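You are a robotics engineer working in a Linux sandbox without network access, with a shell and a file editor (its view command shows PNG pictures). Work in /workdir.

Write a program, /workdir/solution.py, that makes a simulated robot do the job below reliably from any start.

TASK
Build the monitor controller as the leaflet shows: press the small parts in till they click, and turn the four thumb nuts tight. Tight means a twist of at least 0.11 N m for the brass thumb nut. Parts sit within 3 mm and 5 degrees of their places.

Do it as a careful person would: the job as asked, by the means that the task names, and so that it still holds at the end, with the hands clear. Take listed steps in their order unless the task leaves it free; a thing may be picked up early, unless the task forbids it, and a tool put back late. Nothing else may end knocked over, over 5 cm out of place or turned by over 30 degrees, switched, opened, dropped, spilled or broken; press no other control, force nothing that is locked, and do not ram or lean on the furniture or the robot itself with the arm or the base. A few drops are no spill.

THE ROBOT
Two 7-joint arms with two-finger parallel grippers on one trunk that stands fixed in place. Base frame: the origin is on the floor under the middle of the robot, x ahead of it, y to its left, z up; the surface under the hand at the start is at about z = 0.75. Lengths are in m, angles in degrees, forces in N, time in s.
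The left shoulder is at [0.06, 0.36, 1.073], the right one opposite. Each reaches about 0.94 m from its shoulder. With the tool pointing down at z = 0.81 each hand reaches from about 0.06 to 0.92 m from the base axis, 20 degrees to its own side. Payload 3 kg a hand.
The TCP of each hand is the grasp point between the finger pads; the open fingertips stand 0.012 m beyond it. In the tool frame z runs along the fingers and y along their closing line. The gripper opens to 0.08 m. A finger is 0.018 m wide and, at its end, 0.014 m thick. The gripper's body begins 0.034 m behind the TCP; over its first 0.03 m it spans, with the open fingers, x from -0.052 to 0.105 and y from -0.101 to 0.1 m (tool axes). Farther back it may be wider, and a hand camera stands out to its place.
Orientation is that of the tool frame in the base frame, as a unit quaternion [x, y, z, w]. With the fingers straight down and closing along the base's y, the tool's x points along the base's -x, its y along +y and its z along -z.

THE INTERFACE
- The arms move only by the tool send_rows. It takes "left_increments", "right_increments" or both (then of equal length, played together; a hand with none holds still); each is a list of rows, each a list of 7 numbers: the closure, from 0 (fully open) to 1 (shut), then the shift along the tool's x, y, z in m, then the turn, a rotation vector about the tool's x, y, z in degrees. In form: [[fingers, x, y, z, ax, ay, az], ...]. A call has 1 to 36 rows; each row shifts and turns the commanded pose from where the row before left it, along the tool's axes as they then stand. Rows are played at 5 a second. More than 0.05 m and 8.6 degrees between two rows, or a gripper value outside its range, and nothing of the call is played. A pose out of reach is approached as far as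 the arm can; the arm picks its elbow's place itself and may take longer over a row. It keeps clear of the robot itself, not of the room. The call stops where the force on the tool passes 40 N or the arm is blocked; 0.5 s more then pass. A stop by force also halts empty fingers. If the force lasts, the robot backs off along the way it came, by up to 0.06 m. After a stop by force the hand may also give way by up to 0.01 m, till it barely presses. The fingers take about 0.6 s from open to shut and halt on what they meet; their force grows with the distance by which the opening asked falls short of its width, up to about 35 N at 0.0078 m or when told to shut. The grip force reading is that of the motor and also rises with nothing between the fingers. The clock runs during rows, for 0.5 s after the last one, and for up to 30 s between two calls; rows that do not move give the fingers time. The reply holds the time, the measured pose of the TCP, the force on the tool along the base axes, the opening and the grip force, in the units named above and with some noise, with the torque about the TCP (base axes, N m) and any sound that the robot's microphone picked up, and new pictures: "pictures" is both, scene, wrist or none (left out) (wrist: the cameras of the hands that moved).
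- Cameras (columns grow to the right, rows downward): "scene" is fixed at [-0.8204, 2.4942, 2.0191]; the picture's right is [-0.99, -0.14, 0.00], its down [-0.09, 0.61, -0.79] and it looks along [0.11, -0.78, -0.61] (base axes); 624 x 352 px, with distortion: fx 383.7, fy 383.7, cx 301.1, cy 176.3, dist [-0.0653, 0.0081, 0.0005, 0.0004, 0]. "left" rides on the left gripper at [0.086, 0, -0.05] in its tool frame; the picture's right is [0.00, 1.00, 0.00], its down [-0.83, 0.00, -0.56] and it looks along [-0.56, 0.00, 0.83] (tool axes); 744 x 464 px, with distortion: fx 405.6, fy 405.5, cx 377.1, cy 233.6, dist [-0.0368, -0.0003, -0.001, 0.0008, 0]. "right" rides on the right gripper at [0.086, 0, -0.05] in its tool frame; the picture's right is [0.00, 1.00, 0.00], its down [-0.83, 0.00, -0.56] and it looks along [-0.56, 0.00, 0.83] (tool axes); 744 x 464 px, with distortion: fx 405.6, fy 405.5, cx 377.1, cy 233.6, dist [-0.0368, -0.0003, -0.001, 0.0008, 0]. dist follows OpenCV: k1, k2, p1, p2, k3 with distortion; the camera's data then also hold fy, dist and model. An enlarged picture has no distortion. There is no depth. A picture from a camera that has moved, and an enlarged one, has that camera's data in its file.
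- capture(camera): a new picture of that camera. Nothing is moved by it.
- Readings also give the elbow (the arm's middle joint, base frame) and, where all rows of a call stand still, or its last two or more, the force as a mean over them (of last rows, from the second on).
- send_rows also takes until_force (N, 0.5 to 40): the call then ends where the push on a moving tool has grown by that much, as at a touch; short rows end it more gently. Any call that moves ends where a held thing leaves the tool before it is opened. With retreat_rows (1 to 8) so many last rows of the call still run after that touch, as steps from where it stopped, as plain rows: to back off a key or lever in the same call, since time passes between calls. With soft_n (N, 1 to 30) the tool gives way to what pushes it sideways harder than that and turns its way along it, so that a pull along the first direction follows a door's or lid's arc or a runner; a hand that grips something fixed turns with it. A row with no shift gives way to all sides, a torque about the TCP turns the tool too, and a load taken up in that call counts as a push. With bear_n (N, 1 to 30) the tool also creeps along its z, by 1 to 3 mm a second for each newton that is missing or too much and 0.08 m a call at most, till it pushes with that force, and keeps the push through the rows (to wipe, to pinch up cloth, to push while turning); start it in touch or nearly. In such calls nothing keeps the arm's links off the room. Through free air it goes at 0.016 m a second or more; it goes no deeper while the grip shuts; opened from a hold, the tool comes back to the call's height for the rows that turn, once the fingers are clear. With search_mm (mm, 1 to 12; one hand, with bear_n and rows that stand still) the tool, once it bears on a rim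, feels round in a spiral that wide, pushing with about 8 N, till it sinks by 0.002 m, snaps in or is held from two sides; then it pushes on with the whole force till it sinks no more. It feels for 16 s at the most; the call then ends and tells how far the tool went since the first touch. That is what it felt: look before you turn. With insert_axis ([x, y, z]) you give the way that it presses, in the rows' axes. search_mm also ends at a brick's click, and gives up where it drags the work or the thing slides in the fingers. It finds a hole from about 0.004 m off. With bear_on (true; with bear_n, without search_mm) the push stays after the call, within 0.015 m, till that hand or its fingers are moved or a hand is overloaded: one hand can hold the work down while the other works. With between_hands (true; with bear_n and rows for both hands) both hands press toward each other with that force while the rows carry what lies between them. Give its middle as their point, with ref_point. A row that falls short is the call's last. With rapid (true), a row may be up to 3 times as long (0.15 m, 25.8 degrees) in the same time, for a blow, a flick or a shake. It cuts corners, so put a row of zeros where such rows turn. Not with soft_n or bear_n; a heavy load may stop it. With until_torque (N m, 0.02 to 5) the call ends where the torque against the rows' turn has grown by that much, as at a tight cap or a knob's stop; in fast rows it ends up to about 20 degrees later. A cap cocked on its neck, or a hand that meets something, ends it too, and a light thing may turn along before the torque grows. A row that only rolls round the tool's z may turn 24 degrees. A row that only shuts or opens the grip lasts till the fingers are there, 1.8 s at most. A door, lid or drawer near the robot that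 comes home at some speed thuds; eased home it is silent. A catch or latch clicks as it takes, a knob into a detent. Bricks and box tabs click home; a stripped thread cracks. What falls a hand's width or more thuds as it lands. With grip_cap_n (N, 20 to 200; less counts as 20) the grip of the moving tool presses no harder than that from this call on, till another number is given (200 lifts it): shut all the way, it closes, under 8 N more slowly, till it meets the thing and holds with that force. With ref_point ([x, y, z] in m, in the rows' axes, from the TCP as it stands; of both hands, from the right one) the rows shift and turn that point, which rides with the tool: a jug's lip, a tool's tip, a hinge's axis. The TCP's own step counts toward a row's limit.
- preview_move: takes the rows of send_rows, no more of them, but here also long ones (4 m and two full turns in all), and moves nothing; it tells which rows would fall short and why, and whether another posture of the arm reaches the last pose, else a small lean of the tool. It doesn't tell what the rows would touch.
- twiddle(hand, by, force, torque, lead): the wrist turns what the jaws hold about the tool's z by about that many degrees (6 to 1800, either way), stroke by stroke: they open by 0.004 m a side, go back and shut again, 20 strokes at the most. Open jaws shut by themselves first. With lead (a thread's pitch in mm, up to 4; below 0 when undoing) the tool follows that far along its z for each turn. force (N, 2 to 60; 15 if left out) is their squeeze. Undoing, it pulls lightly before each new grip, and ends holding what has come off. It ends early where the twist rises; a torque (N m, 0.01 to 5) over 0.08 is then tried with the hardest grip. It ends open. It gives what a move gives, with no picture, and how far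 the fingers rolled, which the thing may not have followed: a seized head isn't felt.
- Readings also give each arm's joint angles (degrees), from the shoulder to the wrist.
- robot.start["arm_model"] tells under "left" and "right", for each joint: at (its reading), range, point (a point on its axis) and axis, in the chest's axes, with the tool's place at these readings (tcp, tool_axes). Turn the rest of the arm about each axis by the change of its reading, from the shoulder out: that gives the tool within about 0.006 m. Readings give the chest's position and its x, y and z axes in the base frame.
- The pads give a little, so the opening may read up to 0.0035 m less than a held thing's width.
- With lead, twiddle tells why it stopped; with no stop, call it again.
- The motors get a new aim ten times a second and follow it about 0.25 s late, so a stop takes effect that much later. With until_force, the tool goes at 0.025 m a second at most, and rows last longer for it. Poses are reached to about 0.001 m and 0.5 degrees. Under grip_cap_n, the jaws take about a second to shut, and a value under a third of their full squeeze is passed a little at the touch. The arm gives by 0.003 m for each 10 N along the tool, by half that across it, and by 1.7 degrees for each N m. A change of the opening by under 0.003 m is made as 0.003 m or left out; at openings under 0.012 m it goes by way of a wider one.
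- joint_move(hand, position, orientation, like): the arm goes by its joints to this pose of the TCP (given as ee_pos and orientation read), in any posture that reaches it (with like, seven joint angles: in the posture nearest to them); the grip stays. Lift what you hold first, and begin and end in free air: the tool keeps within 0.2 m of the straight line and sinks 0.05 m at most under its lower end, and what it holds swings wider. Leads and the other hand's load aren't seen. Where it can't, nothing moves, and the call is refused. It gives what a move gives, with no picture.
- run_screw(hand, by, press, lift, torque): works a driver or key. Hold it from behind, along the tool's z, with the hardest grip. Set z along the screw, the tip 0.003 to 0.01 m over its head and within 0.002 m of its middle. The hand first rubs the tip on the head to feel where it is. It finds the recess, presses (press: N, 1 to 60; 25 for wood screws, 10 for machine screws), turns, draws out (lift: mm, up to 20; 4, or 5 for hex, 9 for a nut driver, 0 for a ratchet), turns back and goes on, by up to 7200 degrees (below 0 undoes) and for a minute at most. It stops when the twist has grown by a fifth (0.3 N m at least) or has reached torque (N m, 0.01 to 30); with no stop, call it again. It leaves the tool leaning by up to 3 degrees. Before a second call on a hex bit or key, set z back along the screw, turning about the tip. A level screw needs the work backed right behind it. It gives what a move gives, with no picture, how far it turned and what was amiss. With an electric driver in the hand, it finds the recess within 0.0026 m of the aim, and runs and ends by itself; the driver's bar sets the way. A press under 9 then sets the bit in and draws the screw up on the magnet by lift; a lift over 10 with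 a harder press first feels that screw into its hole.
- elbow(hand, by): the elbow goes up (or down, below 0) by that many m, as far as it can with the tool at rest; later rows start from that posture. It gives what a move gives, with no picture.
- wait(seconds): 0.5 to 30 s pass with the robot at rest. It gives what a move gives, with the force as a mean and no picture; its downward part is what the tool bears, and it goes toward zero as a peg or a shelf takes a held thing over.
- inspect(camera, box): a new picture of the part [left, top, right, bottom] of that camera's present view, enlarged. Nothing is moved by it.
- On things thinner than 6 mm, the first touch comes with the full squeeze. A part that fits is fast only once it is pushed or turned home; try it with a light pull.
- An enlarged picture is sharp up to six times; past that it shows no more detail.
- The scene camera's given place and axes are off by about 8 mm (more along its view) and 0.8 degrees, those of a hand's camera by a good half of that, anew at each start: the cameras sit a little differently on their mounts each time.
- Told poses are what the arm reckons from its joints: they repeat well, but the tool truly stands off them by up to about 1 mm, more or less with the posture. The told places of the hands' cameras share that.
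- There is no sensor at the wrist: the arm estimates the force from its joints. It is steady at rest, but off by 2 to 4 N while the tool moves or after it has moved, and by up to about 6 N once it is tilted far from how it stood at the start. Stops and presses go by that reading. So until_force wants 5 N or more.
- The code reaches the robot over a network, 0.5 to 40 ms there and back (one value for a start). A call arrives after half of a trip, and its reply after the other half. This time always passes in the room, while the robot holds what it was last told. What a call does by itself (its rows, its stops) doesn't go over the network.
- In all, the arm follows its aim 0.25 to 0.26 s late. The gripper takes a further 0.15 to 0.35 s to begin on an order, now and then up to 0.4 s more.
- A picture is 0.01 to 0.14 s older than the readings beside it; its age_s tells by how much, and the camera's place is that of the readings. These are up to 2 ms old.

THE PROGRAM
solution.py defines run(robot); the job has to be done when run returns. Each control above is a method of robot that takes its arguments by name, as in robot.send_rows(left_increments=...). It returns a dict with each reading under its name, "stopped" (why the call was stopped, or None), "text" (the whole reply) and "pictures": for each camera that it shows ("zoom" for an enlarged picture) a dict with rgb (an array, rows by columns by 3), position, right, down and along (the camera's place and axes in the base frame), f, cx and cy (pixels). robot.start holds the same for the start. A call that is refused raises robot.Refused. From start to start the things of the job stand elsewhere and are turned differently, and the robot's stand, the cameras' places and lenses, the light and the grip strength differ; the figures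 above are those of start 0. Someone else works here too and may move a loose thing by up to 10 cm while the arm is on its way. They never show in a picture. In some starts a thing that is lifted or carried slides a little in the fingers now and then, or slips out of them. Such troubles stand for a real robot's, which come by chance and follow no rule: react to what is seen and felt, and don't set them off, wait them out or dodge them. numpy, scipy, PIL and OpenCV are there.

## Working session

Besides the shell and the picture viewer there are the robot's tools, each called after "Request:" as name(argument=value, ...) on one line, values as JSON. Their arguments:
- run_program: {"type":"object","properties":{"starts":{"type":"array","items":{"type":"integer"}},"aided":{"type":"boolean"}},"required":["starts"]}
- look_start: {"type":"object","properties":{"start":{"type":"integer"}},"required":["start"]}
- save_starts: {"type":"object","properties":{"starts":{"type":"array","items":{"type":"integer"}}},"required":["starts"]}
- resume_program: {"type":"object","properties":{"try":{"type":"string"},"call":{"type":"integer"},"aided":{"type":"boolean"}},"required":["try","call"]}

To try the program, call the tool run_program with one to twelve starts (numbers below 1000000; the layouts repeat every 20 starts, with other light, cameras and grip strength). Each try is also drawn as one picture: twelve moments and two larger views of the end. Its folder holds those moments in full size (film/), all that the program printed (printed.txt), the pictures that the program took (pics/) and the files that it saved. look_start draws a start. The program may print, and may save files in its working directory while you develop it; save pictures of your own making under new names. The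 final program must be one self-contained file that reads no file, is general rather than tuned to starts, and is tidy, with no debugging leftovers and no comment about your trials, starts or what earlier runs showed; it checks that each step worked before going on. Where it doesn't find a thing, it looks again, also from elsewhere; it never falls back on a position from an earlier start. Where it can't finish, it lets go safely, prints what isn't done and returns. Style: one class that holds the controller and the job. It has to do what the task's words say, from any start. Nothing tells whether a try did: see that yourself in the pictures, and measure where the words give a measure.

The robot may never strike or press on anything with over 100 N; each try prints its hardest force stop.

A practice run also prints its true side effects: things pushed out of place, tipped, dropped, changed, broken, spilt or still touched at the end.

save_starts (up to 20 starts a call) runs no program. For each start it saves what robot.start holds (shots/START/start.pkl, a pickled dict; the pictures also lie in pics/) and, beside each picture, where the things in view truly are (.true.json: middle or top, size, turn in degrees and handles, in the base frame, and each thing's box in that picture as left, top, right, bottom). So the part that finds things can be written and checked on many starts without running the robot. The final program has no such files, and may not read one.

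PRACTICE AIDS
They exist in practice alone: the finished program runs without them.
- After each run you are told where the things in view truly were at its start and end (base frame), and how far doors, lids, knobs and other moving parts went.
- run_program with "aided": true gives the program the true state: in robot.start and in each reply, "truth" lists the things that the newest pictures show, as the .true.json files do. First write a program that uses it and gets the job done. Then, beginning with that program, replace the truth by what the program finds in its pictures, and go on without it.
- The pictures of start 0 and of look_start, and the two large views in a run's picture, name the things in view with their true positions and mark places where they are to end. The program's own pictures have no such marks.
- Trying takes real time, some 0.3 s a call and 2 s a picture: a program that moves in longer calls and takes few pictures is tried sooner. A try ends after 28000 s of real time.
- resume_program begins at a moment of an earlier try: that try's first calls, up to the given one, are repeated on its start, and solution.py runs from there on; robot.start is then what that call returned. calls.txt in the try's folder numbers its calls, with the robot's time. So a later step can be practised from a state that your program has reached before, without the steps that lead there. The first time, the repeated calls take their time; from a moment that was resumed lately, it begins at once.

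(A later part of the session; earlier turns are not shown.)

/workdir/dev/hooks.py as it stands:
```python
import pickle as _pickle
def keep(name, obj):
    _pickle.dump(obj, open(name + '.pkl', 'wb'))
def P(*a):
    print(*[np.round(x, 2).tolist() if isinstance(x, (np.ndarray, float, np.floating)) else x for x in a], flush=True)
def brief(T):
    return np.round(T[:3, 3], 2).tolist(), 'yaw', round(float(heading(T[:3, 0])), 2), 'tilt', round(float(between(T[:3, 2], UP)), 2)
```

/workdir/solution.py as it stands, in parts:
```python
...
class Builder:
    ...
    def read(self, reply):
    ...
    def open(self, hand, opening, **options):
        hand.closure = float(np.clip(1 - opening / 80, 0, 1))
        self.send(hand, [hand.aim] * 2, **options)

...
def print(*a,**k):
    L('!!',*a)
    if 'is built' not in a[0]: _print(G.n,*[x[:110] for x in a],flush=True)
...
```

```bash
cd /workdir; cat src/20_vision.py src/25_search.py; cat mk.py
```

```text
# Vision: a view is a picture with the pose of its camera and the hand that hides some of it.

FINENESS = np.float32(32)  # levels are stored as whole multiples of one part in so many


def paint_maps(rgb):
    """How well each pixel matches each paint, from 0 to 1; light and dark have no bounds."""
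    hue, saturation, value = cv2.split(cv2.cvtColor(rgb, cv2.COLOR_RGB2HSV))
    channels = (((hue + 60) % 360 - 60, 4), (saturation, 0.1), (value, 14))
    maps = np.zeros((len(PAINTS),) + hue.shape, np.float32)
    for paint, *ranges in COLOURS:
        match = 1
        for (channel, blur), (low, high) in zip(channels, ranges):
            match = match * np.clip(np.minimum(channel - low, high - channel) / blur + 0.5, 0, 1)
        maps[PAINTS.index(paint)] = np.maximum(maps[PAINTS.index(paint)], match)
    maps[-1] = np.log(110 / (value + 12)) / 0.2 + 0.5
    maps[-2] = 5 - maps[-1]
    return maps.transpose(1, 2, 0)


def make_view(picture, tool, mount, gain, hand_form):
    """Its levels hold the colours, the paint shares and, last, where the hand isn't in the way."""
    rgb = cv2.GaussianBlur(picture["rgb"].astype(np.float32), (0, 0), 0.7) * np.float32(gain)
    centre = np.array([picture["cx"], picture["cy"]])
    pixels = np.dstack(np.meshgrid(np.arange(4, rgb.shape[1], 8), np.arange(4, rgb.shape[0], 8)))
    rays = np.dstack([(pixels - centre) / picture["f"], np.ones(pixels.shape[:2])])
    hidden = hides(hand_form, np.eye(4), mount[:3, 3], apply(mount, 300 * rays.reshape(-1, 3)))
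    free = cv2.resize(cv2.erode(np.float32(~hidden).reshape(pixels.shape[:2]), None), rgb.shape[1::-1])
    free[:8] = free[-8:] = free[:, :8] = free[:, -8:] = 0
    levels = [np.dstack([rgb, paint_maps(rgb), free])]
    while len(levels) < 5:
        levels.append(cv2.pyrDown(levels[-1]))
    return Record(levels=[np.int16(level * FINENESS) for level in levels], size=np.array(rgb.shape[1::-1]),
                  focal=picture["f"], centre=centre, tool=tool, eye=tool @ mount, hand=(hand_form, tool), screens=[])


def project(view, points):
    local = apply(inverse(view.eye), points)
    return local[..., :2] / np.maximum(local[..., 2:], 1) * view.focal + view.centre


def sample(view, pixels, level=0):
    """The colours and paint shares at some pixels (rows by columns by 2)."""
    return cv2.remap(view.levels[level], np.float32(pixels / 2 ** level), None, cv2.INTER_LINEAR,
                     borderMode=cv2.BORDER_REPLICATE) / FINENESS


def in_sight(view, form, pose, points):
    """The indices of those points of a shape that the picture shows."""
    pixels = project(view, points)
    shown = np.flatnonzero(((pixels > 2) & (pixels < view.size - 3)).all(1))
    for screen in [(form, pose), view.hand, *view.screens]:
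        shown = shown[~hides(*screen, view.eye[:3, 3], points[shown])]
    return shown


def trace(view, form, pose, reach):
    """Looks for each visible edge of a shape within reach of where the pose puts it.

    Gives, per sample, its place, the direction across it, the offset of the edge found and its strength.
    """
    edge = form.edge
    rays = apply(inverse(pose), view.eye[:3, 3]) - edge.point
    left, right = (rays * edge.left).sum(1) > 0, (rays * edge.right).sum(1) > 0
    used = np.flatnonzero((left != right) | (left & ~edge.smooth))
    used = used[in_sight(view, form, pose, apply(pose, edge.point[used]))]
    if len(used) < 3:
        return np.zeros((0, 9))
    points = apply(pose, edge.point[used])
    across = unit(np.cross(rays[used], edge.along[used]))
    across *= np.sign((across * (edge.left + edge.right)[used]).sum(1, keepdims=True) + 1e-9)
    across = across @ pose[:3, :3].T
    flat = across @ view.eye[:3, :2]
    pixel_size = apply(inverse(view.eye), points)[:, 2] / view.focal * norm(flat)
    stride = max(reach / np.median(pixel_size) / 8, 0.8)
    steps = np.arange(-10, 11)
    line = sample(view, project(view, points)[:, None] + unit(flat)[:, None] * (steps * stride)[:, None],
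                  int(np.clip(np.log2(stride) + 0.3, 0, 4)))
    rows = np.arange(len(used))
    colour, paint = line[..., :3], line[rows, :, 3 + edge.paint[used]]
    change = colour[:, 2:] - colour[:, :-2]
    change = norm(2 * change - change.mean(2, keepdims=True))
    strength = change[:, 1:-1] / ((colour[:, 4:] + colour[:, :-4]).mean(2) / 2 + 25)
    strength = strength ** 2 / (strength ** 2 + 0.2 ** 2)
    strength *= np.where((left != right)[used, None], 0.3 + 0.7 * np.clip(paint[:, :-4] - paint[:, 4:], 0, 1), 0.7)
    strength *= (change[:, 1:-1] >= change[:, :-2]) & (change[:, 1:-1] >= change[:, 2:])
    best = np.argmax(strength * np.exp(-(steps[2:-2] * stride * pixel_size[:, None] / reach) ** 2), axis=1)
    before, at, after = (change[rows, best + k] for k in range(3))
    offset = steps[best + 2] + np.clip((after - before) / (2 * (2 * at - before - after) + 1e-6), -1, 1)
    return np.c_[points, across, offset * stride * pixel_size, strength[rows, best], pixel_size, used]


def trusts(found, reach):
    """The weight of each traced sample; a whole picture counts as a dozen or so measurements."""
    offset, strength, pixel_size = found[:, 6:9].T
    noise = 0.08 + 0.5 * pixel_size
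    return strength / (1 + (offset / np.maximum(reach / 3, noise / 2)) ** 2) / noise ** 2 * 16 / (len(found) + 20)


def fit(views, form, pose, spread, reach=3.0, axes=np.eye(4), finest=0.3):
    """Moves a shape onto the edges in the views.

    spread is how far the first pose may be off: three shifts and three turns along the given axes.
    """
    stiffness = np.diag(1 / np.r_[spread[:3], np.radians(spread[3:])] ** 2)
    frame = np.kron(np.eye(2), axes[:3, :3])
    stiffness, moved = frame @ stiffness @ frame.T, np.zeros(6)
    pixel_size = min(norm(apply(pose, form.middle) - view.eye[:3, 3]) / view.focal for view in views)
    finest = max(finest, 2 * pixel_size)
    for scale in [*np.geomspace(max(reach, finest), finest, 2 + int(3 * np.log2(max(reach / finest, 1)))), finest]:
        middle = apply(pose, form.middle)
        matrix, pull = stiffness.copy(), -stiffness @ moved
        for view in views:
            found = trace(view, form, pose, scale)
            levers = np.c_[found[:, 3:6], np.cross(found[:, :3] - middle, found[:, 3:6])]
            weighted = levers.T * trusts(found, scale) / (1 + scale / 0.6) ** 2 * 2.25
            matrix += weighted @ levers
            pull += weighted @ found[:, 6]
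        step = np.linalg.solve(matrix, pull)
        moved += step
        pose = shift(*(middle + step[:3])) @ turn(*np.degrees(step[3:])) @ shift(*-middle) @ pose
    return pose


def agreement(views, form, pose):
    """How well a shape explains the views, from 0 to 1: by its outline, its inner edges and its paints."""
    sums = np.zeros((2, 3))
    for view in views:
        eye = view.eye[:3, 3]
        size = norm(apply(pose, form.middle) - eye) / view.focal
        found = trace(view, form, pose, max(0.4, 2 * size))
        met = found[:, 7] / (1 + (found[:, 6] / (0.3 + size / 2)) ** 2)
        inner = hides(form, pose, eye, 2 * (found[:, :3] + 2 * found[:, 3:6]) - eye)
        points = apply(pose, form.skin.point)
        used = np.flatnonzero((unit(eye - points) * (form.skin.normal @ pose[:3, :3].T)).sum(1) > 0.25)
        used = used[in_sight(view, form, pose, points[used])]
        paints = sample(view, project(view, points)[:, None])[used, 0, 3 + form.skin.paint[used]]
        sums += np.transpose([(share.sum(), len(share)) for share in (met[~inner], met[inner], np.clip(paints, 0, 1))])
    return sums[0] / (sums[1] + 4)


def rating(views, name, pose):
    """The agreement as one number, a little higher for the side that is usually up.

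    A white spacer on the white table is known by its bore rather than by its outline.
    """
    ups = (pose @ np.array(TWINS[name]))[:, 2, :3] @ USUAL_UP.get(name, UP)
    weights = np.array([[0.55, 0.2, 0.25], [0.3, 0.5, 0.2]][:1 + (name == "spacer")])
    return (weights @ agreement(views, FORMS[name], pose)).max() + 0.03 * (ups.max() > 0.9)


def glance(views, form, poses, reach):
    """A quick, rough score for many poses of a shape."""
    edge, skin = form.edge, form.skin
    on_edge = np.random.default_rng(0).permutation(len(edge.point))[:260]
    on_skin = np.random.default_rng(0).permutation(len(skin.point))[:120]
    out = unit(edge.left + edge.right)[on_edge] * reach
    points = np.vstack([edge.point[on_edge] - out, edge.point[on_edge] + out, skin.point[on_skin]])
    channels = 3 + np.r_[edge.paint[on_edge], edge.paint[on_edge], skin.paint[on_skin]]
    normals = np.vstack([edge.left[on_edge], edge.right[on_edge], skin.normal[on_skin]])
    offsets = (normals * np.vstack([edge.point[on_edge], edge.point[on_edge], skin.point[on_skin]])).sum(1)
    sums = np.zeros((4, len(poses)))
    for view in views:
        local = np.float32(inverse(view.eye) @ poses)
        level = int(np.clip(np.log2(reach * view.focal / np.median(norm(local[:, :3, 3]))) - 0.3, 0, 4))
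        image = view.levels[level]
        x, y, z = (local[:, :3, :3] @ np.float32(points.T) + local[:, :3, 3:]).transpose(1, 0, 2)
        column, row = (np.clip((across / np.maximum(z, 1) * view.focal + middle) / 2 ** level + 0.5, 0, count - 1)
                       .astype(int) for across, middle, count in zip((x, y), view.centre, image.shape[1::-1]))
        inside, outside, paint = np.split(image[row, column, channels] / FINENESS, [len(out), 2 * len(out)], axis=1)
        facing = -(local[:, :3, :3] * local[:, :3, 3:]).sum(1) @ normals.T > offsets
        left, right, front = np.split(facing, [len(out), 2 * len(out)], axis=1)
        free = np.split(image[row, column, -1] / FINENESS, [len(out), 2 * len(out)], axis=1)
        rim, front = (left != right) * free[0] * free[1], front * free[2]
        sums += [(rim * np.clip(inside - outside, -1, 1)).sum(1), rim.sum(1),
                 (front * np.clip(paint, 0, 1)).sum(1), front.sum(1)]
    return sums[0] / (sums[1] + 10) + 0.4 * sums[2] / (sums[3] + 10)


def mismatch(name, poses, pose):
    """About how far the surface of a part at each of some poses lies from where it is at one pose."""
    form, twins = FORMS[name], pose @ np.array(TWINS[name])
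    traces = np.einsum("nij,tij->nt", poses[:, :3, :3], twins[:, :3, :3]).max(1)
    offsets = (poses - pose)[:, :3] @ np.r_[form.middle, 1]
    return norm(offsets) + np.sqrt(np.maximum(3 - traces, 0)) * norm(form.size) / 3


def distinct(name, poses, apart, count):
    """The first of these poses that lie so far apart."""
    chosen = []
    while len(poses) and len(chosen) < count:
        chosen.append(poses[0])
        poses = poses[mismatch(name, poses, poses[0]) > apart]
    return np.array(chosen)


@cache
def attitudes(name, level):
    """Ways that a part may lie, on one of its sides or anyhow. Large parts lie about level."""
    large = name in LARGE
    ups = [UP] if large else [up for up in product((0, 1, -1), repeat=3) if 0 < norm(up) <= (1 if level else 2)]
    ways = [turn(z=yaw) @ (turn(x=180) if tuple(up) == (0, 0, -1) else swing(up, UP))
            for up in ups for yaw in range(0, 360, 6 if large else 15)]
    return distinct(name, np.array(ways) @ shift(*-FORMS[name].middle), 1, len(ways))


def climb(views, form, poses, start, freedom):
    """Improves rough poses by trial, within the freedom of three shifts and three turns; the best come first."""
    rng = np.random.default_rng(0)
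    for spread in np.geomspace(start, 0.6, 6):
        steps = rng.normal(size=(len(poses), 12, 6)) * spread * 0.6 * freedom
        steps[:, 0] = 0
        turns = Rotation.from_rotvec(steps[..., 3:].reshape(-1, 3) * 2 / norm(form.size)).as_matrix()
        trials = np.tile(poses[:, None], (1, 12, 1, 1))
        trials[..., :3, :3] = turns.reshape(-1, 12, 3, 3) @ trials[..., :3, :3]
        trials[..., :3, 3] += steps[..., :3] + (poses[:, None, :3, :3] - trials[..., :3, :3]) @ form.middle
        scores = glance(views, form, trials.reshape(-1, 4, 4), max(spread, 1.2)).reshape(-1, 12)
        poses = trials[np.arange(len(poses)), scores.argmax(1)][np.argsort(-scores.max(1))]
    return poses


def grounded(form, poses, ground):
    """The same poses, raised or lowered till they touch a level."""
    poses = np.array(poses)
    poses[..., 2, 3] = ground - (poses[..., 2, :3] @ form.corners.T).min(-1)
    return poses


def search(views, name, point, doubt, ground):
    """The best rating and pose of a part whose upper side is within doubt of a point."""
    form, rough = FORMS[name], HEAT_SINK_HULL if name == "heat sink" else FORMS[name]
    start, found = max(doubt / 4, 2), []
    for level in (True, False):
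        ways = attitudes(name, level)
        poses = np.tile(ways, (max(int(12 * doubt * (1 if level else 3)) // len(ways), 1) + 1, 1, 1))
        upward = np.maximum(poses[:, 2, :3] @ rough.skin.normal.T, 0) * (rough.skin.paint == rough.paint) + 1e-6
        anchors = upward @ rough.skin.point / upward.sum(1, keepdims=True)
        strays = np.random.default_rng(0).uniform(-1, 1, (len(poses), 3)) * [doubt, doubt, min(doubt, 6)]
        strays[:len(ways)] = 0
        poses[:, :3, 3] = point + strays - np.einsum("nij,nj->ni", poses[:, :3, :3], anchors)
        poses = grounded(form, poses, ground) if level else poses
        poses = distinct(name, poses[np.argsort(-glance(views, rough, poses, 1.3 * start))], start, 24)
        poses = distinct(name, climb(views, rough, poses, start, [1, 1, 0, 0, 0, 1] if level else 1), 3, 5)
        spread = [6, 6, 0.2, 0.7, 0.7, 20] if level else [6, 6, 6, 20, 20, 20]
        if rough is not form:
            hull = fit(views, rough, poses[0], spread, 2) @ shift(*form.middle)
            poses = distinct(name, hull @ CUBE_WAYS @ shift(*-form.middle), 3, 12)
            poses = grounded(form, poses, ground) if level else poses
        for pose in poses:
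            pose = fit(views, form, fit(views, rough, pose, spread, 2), spread, 0.9)
            found.append((rating(views, name, pose) + 0.03 * level, pose))
    return best_of(found)


def best_of(found):
    return max(found, key=lambda one: one[0])


def polish(views, name, pose, spread, axes=np.eye(4), restarts=10):
    """Fits a part from a pose and from some around it; gives the best rating and pose."""
    form, rng = FORMS[name], np.random.default_rng(0)
    middle = placed(axes, apply(pose, form.middle))
    found = []
    for restart in range(restarts + 1):
        stray = rng.normal(size=6) * spread * (restart > 0)
        start = middle @ shift(*stray[:3]) @ turn(*stray[3:]) @ inverse(middle) @ pose
        fitted = fit(views, form, start, spread, 1 if restart else max(spread[:3]) + 0.5, axes)
        found.append((rating(views, name, fitted) - 0.04 * (restart > 0), fitted))
    return best_of(found)


def best_views(views, point, count=4):
    """The nearest of the views that show a point."""
    shown = [view for view in views if sample(view, project(view, [[point]]), 3)[0, 0, -1] > 0.8]
    return sorted(shown, key=lambda view: norm(view.eye[:3, 3] - point) / view.focal)[:count]


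def sweep(views, grid, height):
    """The mean of the views on a level grid of points, with how many of them see each point."""
    points = np.dstack([grid, np.full(grid.shape[:2], height)])
    total = 0
    for view in views:
        shown = sample(view, project(view, points), 1)
        total = total + np.dstack([shown[..., :-1] * shown[..., -1:], shown[..., -1]])
    return total[..., 3:-1] / np.maximum(total[..., -1:], 1e-3), total[..., -1]


def sightings(views, names, low, high, cell=2.0):
    """For each kind of part, the points within a box where its paint stands out, the clearest first.

    Wide patches of warm colour are cloth or floor. The clear cover shows as a darker patch of the mat.
    """
    grid = np.dstack(np.meshgrid(*(np.arange(a, b, cell) for a, b in zip(low[:2], high[:2]))))
    heights = np.arange(low[2], high[2], 3.5)
    maps = {name: [] for name in names}
    for height in heights:
        paints, seen = sweep(views, grid, height)
        trust = np.clip(seen / 2, 0, 1)
        dark, shares = paints[..., -1], dict(zip(PAINTS, np.clip(paints, 0, 1).transpose(2, 0, 1)))

        def blur(share, width, weight=trust):
            return (cv2.GaussianBlur(share * weight, (0, 0), width / cell)
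                    / (cv2.GaussianBlur(weight, (0, 0), width / cell) + 1e-3))

        warm = blur(np.max([shares[paint] for paint in ("brass", "orange", "yellow")], axis=0), 20)
        for name in names:
            share, width = shares[PAINTS[FORMS[name].paint]], np.sqrt(np.prod(np.sort(FORMS[name].size)[1:])) / 4
            contrast = blur(share, width) - blur(share, 2.5 * width)
            if name == "spacer":
                contrast = np.maximum(contrast, 0.5 * (blur(dark, 1) - blur(dark, 3)) * blur(share, 4) ** 2)
            if name == "cover":
                blue = trust * shares["mat"]
                contrast = (blur(dark, width, blue) - blur(dark, 2.5 * width, blue)) * blur(shares["mat"], width)
            maps[name].append((contrast - 2 * np.maximum(warm - 0.2, 0)) * trust)
    found = {}
    for name, stack in maps.items():
        stack = np.array(stack)
        best = stack.max(0)
        rows, columns = np.nonzero((best >= cv2.dilate(best, np.ones((7, 7)))) & (best > 0.08))
        order = np.argsort(-best[rows, columns])
        found[name] = np.c_[grid[rows, columns], heights[stack.argmax(0)[rows, columns]], best[rows, columns]][order]
    return found


def find_mat(views):
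    """The pose of the mat, or None if no blue patch has its size."""
    grid = np.dstack(np.meshgrid(np.arange(150, 1150, 5), np.arange(-750, 750, 5)))
    paints, seen = sweep(views, grid, MAT)
    blue = np.uint8((paints[..., PAINTS.index("mat")] > 0.5) & (seen > 0.5))
    count, labels, sizes, _ = cv2.connectedComponentsWithStats(cv2.morphologyEx(blue, cv2.MORPH_OPEN, None))
    if count < 2:
        return None
    middle, size, angle = cv2.minAreaRect(np.float32(grid[labels == 1 + sizes[1:, -1].argmax()]))
    if abs(np.sort(size) - MAT_FORM.size[:2]).max() > 35:
        return None
    pose = shift(*middle, MAT) @ turn(z=wrap(angle + 90 * (size[0] > size[1]), 180))
    return fit(views, MAT_FORM, pose, [20, 20, 0.1, 0.02, 0.02, 3], reach=25)


def rough_mount(views, mount):
    """The place of a camera at which the edges of the open fingers best part dark from light."""
    edge = FINGER_EDGES.edge
    across = unit(np.cross(mount[:3, 3] - edge.point, edge.along))
    across *= np.sign((across * (edge.left + edge.right)).sum(1, keepdims=True))
    camera, found = Record(**{**vars(views[0]), "eye": mount}), []
    for x in range(-16, 17):
        strays = np.array(list(product([x], range(-11, 12), range(-19, 20))))
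        sides = [project(camera, (edge.point + step * across)[::3] - strays[:, None]) for step in (-0.9, 0.9)]
        inside, outside = (np.array([sample(view, pixels, 1)[..., -2] for view in views]) for pixels in sides)
        found += zip((np.clip(inside - outside, 0, 3) + inside / 2).mean((0, 2)), strays)
    return shift(*best_of(found)[1]) @ mount


def calibrate(views, mount, mat):
    """Where a camera truly sits on its hand, from the edges of the open fingers and of the mat."""
    stiffness = np.diag(1 / np.r_[5, 5, 5, np.radians([0.6, 0.6, 0.6]), 30, 30, 1, np.radians([0.05, 0.05, 3])] ** 2)
    mount, moved = rough_mount(views, mount), np.zeros(12)
    for reach in (12, 10, 8, 6, 4, 3, 2, 1.5, 1, 0.7, 0.5, 0.5):
        matrix, pull = stiffness.copy(), -stiffness @ moved
        for view in views:
            for form, pose, span in ((FINGER_EDGES, view.tool, min(reach, 2)), (MAT_FORM, mat, 2 * reach + 1)):
                hand = view.hand if form is MAT_FORM else (form, pose)
                found = trace(Record(**{**vars(view), "eye": view.tool @ mount, "hand": hand}), form, pose, span)
                points, across = apply(inverse(view.tool), found[:, :3]), found[:, 3:6] @ view.tool[:3, :3]
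                of_mat = np.c_[found[:, 3:6], np.cross(found[:, :3] - mat[:3, 3], found[:, 3:6])] * (form is MAT_FORM)
                levers = np.c_[-across, -np.cross(points - mount[:3, 3], across), of_mat]
                weighted = levers.T * trusts(found, span) / (1 + reach / 0.6) ** 2
                matrix += weighted @ levers
                pull += weighted @ found[:, 6]
        step = np.linalg.solve(matrix, pull)
        moved += step
        mount = placed(turn(*np.degrees(step[3:6])) @ mount, mount[:3, 3] + step[:3])
        mat = placed(turn(*np.degrees(step[9:])) @ mat, mat[:3, 3] + step[6:9])
    return mount, mat


import sys,glob
s=''.join(open(f).read() for f in sorted(glob.glob('/workdir/src/*.py')))
open('/workdir/core.py','w').write(s)
if len(sys.argv)>1: s+='\n\n'+open('/workdir/dev/hooks.py').read()+''.join('\n\n'+open(f).read() for f in sys.argv[1:])
open('/workdir/solution.py','w').write(s)
```

```bash
cd /workdir; python3 mk.py; wc -l solution.py; awk 'length>120' solution.py | wc -l; grep -n "truth\|open(\|keep(\|pickle\|imwrite\|print(" solution.py | grep -v "self.open(\|def open("; grep -c "^class " solution.py; python3 -m pyflakes solution.py 2>&1 | head; python3 - <<'E'
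import ast,re
s=open('/workdir/solution.py').read(); t=ast.parse(s)
names=[n.name for n in ast.walk(t) if isinstance(n,ast.FunctionDef)]+[x.id for n in t.body if isinstance(n,ast.Assign) for x in n.targets if isinstance(x,ast.Name)]
print('unused:',[n for n in names if len(re.findall(r'\b'+n+r'\b',s))<2])
E
md5sum solution.py
```

```text
1674 solution.py
0
1661:                print(f"Trouble with the {stage.name}: {mishap}")
1668:                print(f"Trouble in getting the hands clear: {mishap}")
1670:        print("Not built in: " + ", ".join(undone) if undone else "The controller is built.")
1
python3.13: No module named pyflakes
unused: ['__init__']
24fbc3543444798cd3a77472ac39df2a  solution.py
```

Request:
run_program(starts=[160,161,163,165,166,168,172,174,176,177], aided=false)

```text
start 160: the program ran to its end; ended at 1679 s after 823 calls; force stops 0; side effects: none; picture: runs/067_start160/film.png
truly, at the start (base frame, m): steel controller base middle [0.551, -0.01, 0.784], turned -90.0 degrees; green controller board middle [0.428, 0.184, 0.77], turned 175.0 degrees; white spacer middle [0.431, -0.073, 0.771], turned -123.0 degrees; white spacer middle [0.646, -0.075, 0.771], turned 124.0 degrees; clear cover middle [0.57, 0.205, 0.767], turned -90.0 degrees; red firmware module middle [0.64, -0.268, 0.76], turned 104.0 degrees; blue audio module middle [0.491, -0.193, 0.76], turned 151.0 degrees; yellow voltage jumper middle [0.658, -0.171, 0.761], turned 18.0 degrees; brass thumb nut middle [0.471, 0.032, 0.763], turned -164.0 degrees; brass thumb nut middle [0.675, -0.294, 0.763], turned -65.0 degrees; brass thumb nut middle [0.589, -0.294, 0.763], turned 171.0 degrees; brass thumb nut middle [0.42, -0.181, 0.763],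 turned 18.0 degrees; yellow cloth middle [0.804, 0.422, 0.772], its own corners [[0.694, 0.391, 0.751], [0.817, 0.386, 0.751], [0.848, 0.503, 0.751], [0.775, 0.368, 0.772]], 18% lying open; blue kit board middle [0.551, -0.01, 0.758], turned -90.0 degrees
truly, at the end (base frame, m): steel controller base middle [0.55, -0.012, 0.784], turned -90.0 degrees; green controller board middle [0.55, -0.011, 0.779], turned 89.0 degrees; white spacer middle [0.528, 0.052, 0.788], turned 160.0 degrees; clear cover middle [0.55, -0.011, 0.803], turned -90.0 degrees; orange fuse middle [0.546, 0.043, 0.784], turned 89.0 degrees; yellow voltage jumper middle [0.53, 0.031, 0.786], turned 89.0 degrees; brass thumb nut middle [0.572, 0.051, 0.811], turned -57.0 degrees; brass thumb nut middle [0.528, 0.051, 0.811], turned 15.0 degrees; yellow cloth middle [0.804, 0.422, 0.772], its own corners [[0.694, 0.391, 0.751], [0.817, 0.386, 0.751], [0.848, 0.503, 0.751], [0.775, 0.368, 0.772]], 18% lying open
truly, parts that move: spares box lid flap turns from 90 (shut) to 0 (open) degrees: 0 at the start, 0 to 0 on the way, 0 at the end; spares box lid turns from 90 (shut) to 0 (open) degrees: -0 at the start, -0 to -0 on the way, -0 at the end
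The controller is built.

start 161: the program ran to its end; ended at 1319 s after 839 calls; force stops 0; side effects: none; picture: runs/067_start161/film.png
truly, at the start (base frame, m): steel controller base middle [0.673, 0.005, 0.784], turned -160.0 degrees; green controller board middle [0.552, 0.199, 0.77], turned 29.0 degrees; white spacer middle [0.81, 0.375, 0.764], turned 125.0 degrees; white spacer middle [0.767, 0.442, 0.764], turned -54.0 degrees; white spacer middle [0.769, 0.117, 0.771], turned -109.0 degrees; white spacer middle [0.638, 0.117, 0.771], turned 130.0 degrees; clear cover middle [0.666, 0.26, 0.767], turned -90.0 degrees; red firmware module middle [0.636, -0.135, 0.76], turned -121.0 degrees; blue audio module middle [0.758, -0.204, 0.76], turned 12.0 degrees; yellow voltage jumper middle [0.769, -0.125, 0.761], turned 12.0 degrees; brass thumb nut middle [0.656, -0.243, 0.763], turned 81.0 degrees; blue kit board middle [0.648, 0.045, 0.758], turned -90.0 degrees; leaflet middle [0.947, 0.038, 0.883], turned -89.0 degrees
truly, at the end (base frame, m): steel controller base middle [0.672, 0.007, 0.784], turned -160.0 degrees; green controller board middle [0.671, 0.006, 0.779], turned 19.0 degrees; white spacer middle [0.739, 0.007, 0.788], turned 87.0 degrees; white spacer middle [0.723, 0.048, 0.788], turned -155.0 degrees; white spacer middle [0.62, -0.036, 0.788], turned -125.0 degrees; white spacer middle [0.605, 0.006, 0.788], turned 132.0 degrees; clear cover middle [0.673, 0.006, 0.803], turned -160.0 degrees; black heat sink middle [0.659, 0.005, 0.784], turned -160.0 degrees; red firmware module middle [0.626, -0.005, 0.786], turned -161.0 degrees; blue audio module middle [0.689, 0.016, 0.786], turned -162.0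 degrees; orange fuse middle [0.721, 0.028, 0.784], turned 20.0 degrees; yellow voltage jumper middle [0.705, 0.04, 0.786], turned 20.0 degrees; brass thumb nut middle [0.478, -0.02, 0.758], turned 91.0 degrees; brass thumb nut middle [0.51, -0.185, 0.763], turned 117.0 degrees; brass thumb nut middle [0.578, -0.145, 0.763], turned 117.0 degrees; brass thumb nut middle [0.656, -0.243, 0.763], turned 81.0 degrees
Trouble with the cover: the cover isn't home
Trouble with the cover: there is no way to grasp the cover
Trouble with the cover: no cover is to be seen
Trouble with the cover: no cover is to be seen
Trouble with the cover: no cover is to be seen
Trouble with the cover: no cover is to be seen
Trouble with the cover: no cover is to be seen
Trouble with the cover: no cover is to be seen
Trouble with the cover: no cover is to be seen
Trouble with the cover: no cover is to be seen
Not built in: cover, nut, nut, nut, nut

start 163: the program ran to its end; ended at 1881 s after 949 calls; force stops 0; side effects: none; picture: runs/067_start163/film.png
truly, at the start (base frame, m): steel controller base middle [0.592, 0.122, 0.784], turned 126.0 degrees; green controller board middle [0.534, 0.33, 0.771], turned -17.0 degrees; white spacer middle [0.654, 0.455, 0.764], turned 127.0 degrees; white spacer middle [0.736, 0.484, 0.764], turned 59.0 degrees; white spacer middle [0.661, -0.05, 0.771], turned 134.0 degrees; white spacer middle [0.734, 0.214, 0.771], turned 21.0 degrees; clear cover middle [0.657, 0.308, 0.767], turned -89.0 degrees; black heat sink middle [0.489, -0.059, 0.766], turned -131.0 degrees; red firmware module middle [0.586, -0.154, 0.76], turned 7.0 degrees; blue audio module middle [0.614, -0.191, 0.76], turned -83.0 degrees; orange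 fuse middle [0.813, 0.041, 0.756], turned -102.0 degrees; yellow voltage jumper middle [0.696, -0.148, 0.761], turned 81.0 degrees; brass thumb nut middle [0.797, 0.125, 0.763], turned -176.0 degrees; brass thumb nut middle [0.579, -0.081, 0.763], turned 59.0 degrees; brass thumb nut middle [0.76, -0.152, 0.763], turned -114.0 degrees; brass thumb nut middle [0.664, -0.135, 0.763], turned -106.0 degrees
truly, at the end (base frame, m): steel controller base middle [0.583, 0.123, 0.784], turned 123.0 degrees; green controller board middle [0.583, 0.123, 0.779], turned -57.0 degrees; white spacer middle [0.598, 0.058, 0.788], turned 56.0 degrees; white spacer middle [0.635, 0.081, 0.788], turned 20.0 degrees; white spacer middle [0.53, 0.164, 0.788], turned 154.0 degrees; white spacer middle [0.567, 0.187, 0.788], turned -10.0 degrees; clear cover middle [0.582, 0.123, 0.803], turned -57.0 degrees; black heat sink middle [0.579, 0.135, 0.784], turned -57.0 degrees; blue audio module middle [0.596, 0.108, 0.786], turned 122.0 degrees; orange fuse middle [0.615, 0.08, 0.784], turned 123.0 degrees; yellow voltage jumper middle [0.623, 0.098, 0.786], turned 123.0 degrees; brass thumb nut middle [0.599, 0.058, 0.811], turned 95.0 degrees; brass thumb nut middle [0.53, 0.164, 0.811], turned 64.0 degrees; brass thumb nut middle [0.567, 0.187, 0.811], turned -111.0 degrees; brass thumb nut middle [0.636, 0.082, 0.811], turned -79.0 degrees; blue kit board middle [0.643, 0.092, 0.758], turned -89.0 degrees
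Trouble with the fuse: stopped in row 5 (left hand): the held thing left the tool; the commanded pose is now the measured one
Trouble with the cover: stopped in row 4 (left hand): the held thing left the tool; the commanded pose is now the measured one
Trouble with the nut: stopped in row 4 (left hand): the held thing left the tool; the commanded pose is now the measured one
The controller is built.

start 165: the program ran to its end; ended at 1625 s after 798 calls; force stops 0; side effects: none; picture: runs/067_start165/film.png
truly, at the start (base frame, m): steel controller base middle [0.569, 0.055, 0.784], turned 47.0 degrees; green controller board middle [0.513, 0.26, 0.772], turned -90.0 degrees; white spacer middle [0.66, 0.406, 0.764], turned 140.0 degrees; white spacer middle [0.666, 0.326, 0.771], turned 144.0 degrees; white spacer middle [0.552, -0.062, 0.771], turned 157.0 degrees; white spacer middle [0.703, 0.158, 0.771], turned -76.0 degrees; clear cover middle [0.616, 0.26, 0.767], turned -90.0 degrees; black heat sink middle [0.729, 0.105, 0.766], turned -168.0 degrees; red firmware module middle [0.559, -0.221, 0.76], turned -41.0 degrees; blue audio module middle [0.545, -0.114, 0.76], turned 56.0 degrees; yellow voltage jumper middle [0.703, -0.228, 0.761], turned -75.0 degrees; brass thumb nut middle [0.713, -0.082, 0.763], turned -136.0 degrees; brass thumb nut middle [0.733, -0.179, 0.763], turned -45.0 degrees; brass thumb nut middle [0.735, -0.23, 0.763], turned -113.0 degrees; brass thumb nut middle [0.634, -0.178, 0.763], turned -168.0 degrees; blue kit board middle [0.598, 0.045, 0.758], turned -90.0 degrees
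truly, at the end (base frame, m): steel controller base middle [0.57, 0.054, 0.784], turned 47.0 degrees; green controller board middle [0.572, 0.054, 0.779], turned -133.0 degrees; white spacer middle [0.544, -0.007, 0.788], turned 68.0 degrees; white spacer middle [0.597, 0.116, 0.788], turned 127.0 degrees; white spacer middle [0.512, 0.023, 0.788], turned 173.0 degrees; white spacer middle [0.63, 0.086, 0.788], turned -52.0 degrees; clear cover middle [0.571, 0.054, 0.803], turned -133.0 degrees; black heat sink middle [0.582, 0.061, 0.784], turned 47.0 degrees; blue audio module middle [0.56, 0.037, 0.786], turned 47.0 degrees; orange fuse middle [0.538, 0.012, 0.784], turned 47.0 degrees; yellow voltage jumper middle [0.558, 0.009, 0.786], turned 47.0 degrees; brass thumb nut middle [0.629, 0.085, 0.811], turned -160.0 degrees; brass thumb nut middle [0.511, 0.023, 0.811], turned -101.0 degrees; brass thumb nut middle [0.544, -0.007, 0.811], turned -180.0 degrees; yellow cloth middle [0.854, 0.472, 0.772], its own corners [[0.744, 0.441, 0.751], [0.867, 0.436, 0.751], [0.898, 0.553, 0.751], [0.825, 0.418, 0.772]], 18% lying open; blue kit board middle [0.598, 0.045, 0.758], turned -90.0 degrees
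The controller is built.

start 166: the program ran to its end; ended at 1822 s after 906 calls; force stops 0; side effects: none; picture: runs/067_start166/film.png
truly, at the start (base frame, m): steel controller base middle [0.577, 0.132, 0.784], turned -46.0 degrees; green controller board middle [0.513, 0.31, 0.772], turned -90.0 degrees; white spacer middle [0.66, 0.411, 0.771], turned 42.0 degrees; white spacer middle [0.564, 0.405, 0.771], turned -158.0 degrees; white spacer middle [0.734, 0.106, 0.771], turned 146.0 degrees; white spacer middle [0.699, 0.195, 0.771], turned 8.0 degrees; clear cover middle [0.616, 0.31, 0.767], turned -90.0 degrees; black heat sink middle [0.453, -0.018, 0.766], turned 105.0 degrees; blue audio module middle [0.584, -0.152, 0.76], turned -174.0 degrees; orange fuse middle [0.645, 0.023, 0.76], turned 25.0 degrees; yellow voltage jumper middle [0.638, -0.236, 0.755], turned -175.0 degrees; brass thumb nut middle [0.417, 0.038, 0.756], turned 57.0 degrees; brass thumb nut middle [0.712, -0.213, 0.763], turned -130.0 degrees; brass thumb nut middle [0.738, -0.117, 0.763], turned 107.0 degrees; brass thumb nut middle [0.626, -0.087, 0.763], turned -106.0 degrees; blue kit board middle [0.598, 0.095, 0.758], turned -90.0 degrees
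truly, at the end (base frame, m): steel controller base middle [0.569, 0.135, 0.784], turned -46.0 degrees; green controller board middle [0.569, 0.135, 0.779], turned -46.0 degrees; white spacer middle [0.628, 0.105, 0.788], turned 21.0 degrees; white spacer middle [0.597, 0.074, 0.788], turned 149.0 degrees; white spacer middle [0.54, 0.195, 0.788], turned 124.0 degrees; white spacer middle [0.509, 0.164, 0.788], turned 33.0 degrees; clear cover middle [0.569, 0.134, 0.803], turned -46.0 degrees; black heat sink middle [0.562, 0.146, 0.784], turned 134.0 degrees; orange fuse middle [0.609, 0.1, 0.784], turned 133.0 degrees; yellow voltage jumper middle [0.613, 0.119, 0.786], turned -46.0 degrees; brass thumb nut middle [0.628, 0.105, 0.811], turned 106.0 degrees; brass thumb nut middle [0.597, 0.074, 0.811], turned -140.0 degrees; brass thumb nut middle [0.54, 0.195, 0.811], turned 108.0 degrees; brass thumb nut middle [0.509, 0.165, 0.811], turned -111.0 degrees; yellow cloth middle [0.854, 0.522, 0.772], its own corners [[0.744, 0.491, 0.751], [0.868, 0.485, 0.751], [0.898, 0.602, 0.751], [0.825, 0.468, 0.772]], 18% lying open; blue kit board middle [0.598, 0.095, 0.758], turned -90.0 degrees
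Trouble with the fuse: the other hand can't get at the fuse
Trouble with the nut: stopped in row 4 (right hand): the held thing left the tool; the commanded pose is now the measured one
The controller is built.

start 168: the program ran to its end; ended at 1771 s after 889 calls; force stops 0; side effects: none; picture: runs/067_start168/film.png
truly, at the start (base frame, m): steel controller base middle [0.565, -0.062, 0.786], turned 91.0 degrees; green controller board middle [0.416, 0.184, 0.772], turned 136.0 degrees; white spacer middle [0.533, 0.393, 0.764], turned -34.0 degrees; white spacer middle [0.636, 0.247, 0.771], turned -52.0 degrees; white spacer middle [0.431, 0.024, 0.771], turned 101.0 degrees; white spacer middle [0.471, -0.059, 0.771], turned -18.0 degrees; clear cover middle [0.516, 0.21, 0.767], turned -90.0 degrees; red firmware module middle [0.452, -0.241, 0.76], turned 25.0 degrees; yellow voltage jumper middle [0.485, -0.272, 0.761], turned 26.0 degrees; brass thumb nut middle [0.411, 0.064, 0.763], turned -81.0 degrees; brass thumb nut middle [0.445, -0.279, 0.763], turned 153.0 degrees; brass thumb nut middle [0.619, -0.204, 0.763], turned 167.0 degrees; brass thumb nut middle [0.578, -0.199, 0.763], turned -61.0 degrees; blue kit board middle [0.498, -0.005, 0.758], turned -90.0 degrees; yellow cloth middle [0.754, 0.422, 0.772], its own corners [[0.644, 0.391, 0.751], [0.768, 0.385, 0.751], [0.798, 0.502, 0.751], [0.725, 0.368, 0.772]], 18% lying open; leaflet middle [0.785, -0.019, 0.883], turned -87.0 degrees
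truly, at the end (base frame, m): steel controller base middle [0.555, -0.052, 0.784], turned 90.0 degrees; green controller board middle [0.555, -0.052, 0.779], turned 90.0 degrees; white spacer middle [0.533, 0.012, 0.788], turned -83.0 degrees; white spacer middle [0.578, 0.011, 0.788], turned -129.0 degrees; white spacer middle [0.534, -0.114, 0.788], turned 93.0 degrees; white spacer middle [0.578, -0.114, 0.788], turned -6.0 degrees; clear cover middle [0.555, -0.051, 0.803], turned -90.0 degrees; orange fuse middle [0.552, 0.002, 0.784], turned 89.0 degrees; yellow voltage jumper middle [0.535, -0.009, 0.786], turned 90.0 degrees; brass thumb nut middle [0.533, 0.011, 0.811], turned 157.0 degrees; brass thumb nut middle [0.577, 0.011, 0.811], turned -157.0 degrees; yellow cloth middle [0.754, 0.422, 0.772], its own corners [[0.644, 0.391, 0.751], [0.768, 0.385, 0.751], [0.798, 0.502, 0.751], [0.725, 0.368, 0.772]], 18% lying open
truly, parts that move: spares box lid flap turns from 90 (shut) to 0 (open) degrees: 0 at the start, 0 to 0 on the way, 0 at the end; spares box right lid wing turns from 90 (shut) to 0 (open) degrees: 0 at the start, 0 to 0 on the way, 0 at the end
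Trouble with the board: stopped in row 5 (left hand): the held thing left the tool; the commanded pose is now the measured one
The controller is built.

start 172: the program ran to its end; ended at 2070 s after 1070 calls; force stops 0; side effects: none; picture: runs/067_start172/film.png
truly, at the start (base frame, m): steel controller base middle [0.713, 0.118, 0.784], turned -167.0 degrees; green controller board middle [0.53, 0.251, 0.769], turned -23.0 degrees; white spacer middle [0.621, 0.46, 0.764], turned 105.0 degrees; white spacer middle [0.784, 0.337, 0.771], turned 134.0 degrees; white spacer middle [0.633, 0.213, 0.771], turned 44.0 degrees; clear cover middle [0.666, 0.31, 0.767], turned -90.0 degrees; black heat sink middle [0.767, -0.046, 0.766], turned -166.0 degrees; red firmware module middle [0.588, -0.197, 0.76], turned 154.0 degrees; blue audio module middle [0.727, -0.13, 0.76], turned 42.0 degrees; orange fuse middle [0.777, 0.198, 0.76], turned 169.0 degrees; yellow voltage jumper middle [0.758, -0.106, 0.761], turned -33.0 degrees; brass thumb nut middle [0.779, 0.009, 0.763], turned 155.0 degrees; brass thumb nut middle [0.657, -0.132, 0.763], turned -36.0 degrees; brass thumb nut middle [0.586, -0.15, 0.763], turned -34.0 degrees; brass thumb nut middle [0.654, -0.183, 0.763], turned -117.0 degrees; blue kit board middle [0.648, 0.095, 0.758], turned -90.0 degrees
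truly, at the end (base frame, m): steel controller base middle [0.708, 0.12, 0.784], turned -167.0 degrees; green controller board middle [0.707, 0.12, 0.779], turned 13.0 degrees; white spacer middle [0.765, 0.156, 0.788], turned 162.0 degrees; white spacer middle [0.774, 0.112, 0.788], turned 125.0 degrees; white spacer middle [0.642, 0.128, 0.788], turned 38.0 degrees; clear cover middle [0.708, 0.12, 0.803], turned 12.0 degrees; black heat sink middle [0.695, 0.121, 0.784], turned -167.0 degrees; blue audio module middle [0.726, 0.128, 0.786], turned -167.0 degrees; orange fuse middle [0.759, 0.136, 0.784], turned -167.0 degrees; yellow voltage jumper middle [0.744, 0.15, 0.786], turned -167.0 degrees; brass thumb nut middle [0.775, 0.112, 0.811], turned 113.0 degrees; brass thumb nut middle [0.765, 0.155, 0.811], turned 98.0 degrees; blue kit board middle [0.648, 0.095, 0.758], turned -90.0 degrees; yellow cloth middle [0.904, 0.522, 0.772], its own corners [[0.794, 0.491, 0.751], [0.917, 0.486, 0.751], [0.948, 0.603, 0.751], [0.875, 0.468, 0.772]], 18% lying open
Trouble with the jumper: stopped in row 4 (right hand): the held thing left the tool; the commanded pose is now the measured one
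Trouble with the nut: stopped in row 7 (right hand): the held thing left the tool; the commanded pose is now the measured one
The controller is built.

start 174: the program ran to its end; ended at 2293 s after 1190 calls; force stops 0; side effects: none; picture: runs/067_start174/film.png
truly, at the start (base frame, m): steel controller base middle [0.621, 0.025, 0.784], turned 36.0 degrees; green controller board middle [0.446, 0.155, 0.764], turned 126.0 degrees; white spacer middle [0.539, 0.41, 0.764], turned 90.0 degrees; white spacer middle [0.688, 0.165, 0.771], turned 12.0 degrees; white spacer middle [0.58, 0.142, 0.771], turned 45.0 degrees; clear cover middle [0.566, 0.26, 0.767], turned -90.0 degrees; red firmware module middle [0.666, -0.256, 0.76], turned 148.0 degrees; blue audio module middle [0.621, -0.205, 0.76], turned -37.0 degrees; brass thumb nut middle [0.687, -0.12, 0.763], turned 51.0 degrees; brass thumb nut middle [0.574, -0.119, 0.763], turned -55.0 degrees; leaflet middle [0.84, 0.026, 0.883], turned -90.0 degrees; blue kit board middle [0.548, 0.045, 0.758], turned -90.0 degrees; yellow cloth middle [0.804, 0.472, 0.772], its own corners [[0.694, 0.441, 0.751], [0.817, 0.436, 0.751], [0.848, 0.553, 0.751], [0.775, 0.418, 0.772]], 18% lying open
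truly, at the end (base frame, m): steel controller base middle [0.619, 0.035, 0.784], turned 32.0 degrees; green controller board middle [0.619, 0.035, 0.779], turned 32.0 degrees; white spacer middle [0.554, 0.02, 0.788], turned 72.0 degrees; white spacer middle [0.661, 0.087, 0.788], turned -69.0 degrees; white spacer middle [0.684, 0.049, 0.788], turned 46.0 degrees; clear cover middle [0.619, 0.035, 0.803], turned -148.0 degrees; blue audio module middle [0.635, 0.048, 0.786], turned 32.0 degrees; orange fuse middle [0.663, 0.067, 0.784], turned 32.0 degrees; yellow voltage jumper middle [0.645, 0.075, 0.786], turned 32.0 degrees; brass thumb nut middle [0.684, 0.049, 0.811], turned -74.0 degrees; brass thumb nut middle [0.66, 0.087, 0.811], turned -151.0 degrees; yellow cloth middle [0.804, 0.472, 0.772], its own corners [[0.694, 0.441, 0.751], [0.817, 0.436, 0.751], [0.848, 0.553, 0.751], [0.775, 0.418, 0.772]], 18% lying open; blue kit board middle [0.548, 0.045, 0.758], turned -90.0 degrees
Trouble with the heat sink: the heat sink has moved
Trouble with the blue module: stopped in row 3 (right hand): the held thing left the tool; the commanded pose is now the measured one
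Trouble with the blue module: stopped in row 5 (right hand): the held thing left the tool; the commanded pose is now the measured one
Trouble with the blue module: stopped in row 4 (right hand): the held thing left the tool; the commanded pose is now the measured one
Trouble with the cover: stopped in row 5 (left hand): the held thing left the tool; the commanded pose is now the measured one
The controller is built.

start 176: the program ran to its end; ended at 2388 s after 1201 calls; force stops 0; side effects: none; picture: runs/067_start176/film.png
truly, at the start (base frame, m): steel controller base middle [0.762, 0.096, 0.784], turned 177.0 degrees; green controller board middle [0.566, 0.322, 0.768], turned -59.0 degrees; white spacer middle [0.663, 0.319, 0.771], turned -159.0 degrees; white spacer middle [0.676, 0.457, 0.764], turned 37.0 degrees; white spacer middle [0.655, 0.001, 0.771], turned 170.0 degrees; white spacer middle [0.67, 0.203, 0.771], turned -5.0 degrees; clear cover middle [0.716, 0.31, 0.767], turned -90.0 degrees; black heat sink middle [0.53, 0.207, 0.763], turned 10.0 degrees; red firmware module middle [0.719, -0.107, 0.76], turned -161.0 degrees; blue audio module middle [0.565, -0.125, 0.76], turned 47.0 degrees; orange fuse middle [0.541, -0.055, 0.76], turned -46.0 degrees; yellow voltage jumper middle [0.8, -0.201, 0.761], turned -159.0 degrees; brass thumb nut middle [0.868, -0.009, 0.758], turned 88.0 degrees; brass thumb nut middle [0.771, -0.164, 0.763], turned -174.0 degrees; brass thumb nut middle [0.633, -0.206, 0.763], turned -119.0 degrees; brass thumb nut middle [0.672, -0.187, 0.763], turned -123.0 degrees
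truly, at the end (base frame, m): steel controller base middle [0.726, 0.106, 0.784], turned 176.0 degrees; green controller board middle [0.725, 0.105, 0.779], turned -4.0 degrees; white spacer middle [0.662, 0.088, 0.788], turned -167.0 degrees; white spacer middle [0.79, 0.124, 0.788], turned 60.0 degrees; white spacer middle [0.787, 0.08, 0.788], turned 166.0 degrees; white spacer middle [0.664, 0.132, 0.788], turned -4.0 degrees; clear cover middle [0.726, 0.106, 0.803], turned -4.0 degrees; black heat sink middle [0.713, 0.109, 0.784], turned -4.0 degrees; orange fuse middle [0.779, 0.106, 0.784], turned 176.0 degrees; yellow voltage jumper middle [0.769, 0.123, 0.786], turned 176.0 degrees; brass thumb nut middle [0.79, 0.124, 0.811], turned 62.0 degrees; brass thumb nut middle [0.787, 0.08, 0.811], turned -166.0 degrees; blue kit board middle [0.698, 0.095, 0.758], turned -90.0 degrees
Trouble with the nut: the fingers shut to 12.0 mm on the nut
Trouble with the nut: the fingers shut to 12.3 mm on the nut
Trouble with the nut: the nut isn't where it was seen
Trouble with the nut: the nut isn't where it was seen
Trouble with the nut: stopped in row 4 (right hand): the held thing left the tool; the commanded pose is now the measured one
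Trouble with the nut: the fingers shut to 12.3 mm on the nut
Trouble with the nut: stopped in row 4 (right hand): the held thing left the tool; the commanded pose is now the measured one
The controller is built.

start 177: the program ran to its end; ended at 1815 s after 900 calls; force stops 0; side effects: none; picture: runs/067_start177/film.png
truly, at the start (base frame, m): steel controller base middle [0.692, 0.013, 0.784], turned 92.0 degrees; green controller board middle [0.495, 0.066, 0.764], turned -98.0 degrees; white spacer middle [0.598, 0.335, 0.771], turned -117.0 degrees; white spacer middle [0.742, 0.275, 0.771], turned -89.0 degrees; white spacer middle [0.797, 0.225, 0.771], turned -97.0 degrees; white spacer middle [0.594, 0.161, 0.771], turned -165.0 degrees; clear cover middle [0.661, 0.252, 0.767], turned -89.0 degrees; black heat sink middle [0.804, 0.081, 0.766], turned -27.0 degrees; red firmware module middle [0.616, -0.139, 0.76], turned 127.0 degrees; blue audio module middle [0.518, -0.138, 0.76], turned -49.0 degrees; orange fuse middle [0.552, -0.055, 0.76], turned -27.0 degrees; yellow voltage jumper middle [0.605, -0.169, 0.761], turned -176.0 degrees; brass thumb nut middle [0.803, -0.064, 0.763], turned -115.0 degrees; brass thumb nut middle [0.608, -0.246, 0.763], turned -14.0 degrees; brass thumb nut middle [0.563, -0.216, 0.763], turned -42.0 degrees; brass thumb nut middle [0.69, -0.187, 0.763], turned 14.0 degrees
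truly, at the end (base frame, m): steel controller base middle [0.691, 0.012, 0.784], turned 91.0 degrees; green controller board middle [0.69, 0.013, 0.779], turned -89.0 degrees; white spacer middle [0.668, 0.075, 0.788], turned -141.0 degrees; white spacer middle [0.712, 0.075, 0.788], turned -125.0 degrees; white spacer middle [0.714, -0.051, 0.788], turned -131.0 degrees; white spacer middle [0.67, -0.052, 0.788], turned -144.0 degrees; clear cover middle [0.691, 0.012, 0.803], turned -89.0 degrees; black heat sink middle [0.693, 0.025, 0.784], turned -89.0 degrees; blue audio module middle [0.694, -0.007, 0.786], turned 91.0 degrees; orange fuse middle [0.696, -0.041, 0.784], turned 90.0 degrees; yellow voltage jumper middle [0.712, -0.029, 0.786], turned 91.0 degrees; brass thumb nut middle [0.714, -0.051, 0.811], turned -67.0 degrees; brass thumb nut middle [0.67, -0.051, 0.811], turned -21.0 degrees; yellow cloth middle [0.904, 0.472, 0.772], its own corners [[0.794, 0.441, 0.751], [0.918, 0.435, 0.751], [0.948, 0.552, 0.751], [0.875, 0.418, 0.772]], 18% lying open; blue kit board middle [0.646, 0.037, 0.758], turned -89.0 degrees
Trouble with the jumper: the jumper has moved
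The controller is built.
```

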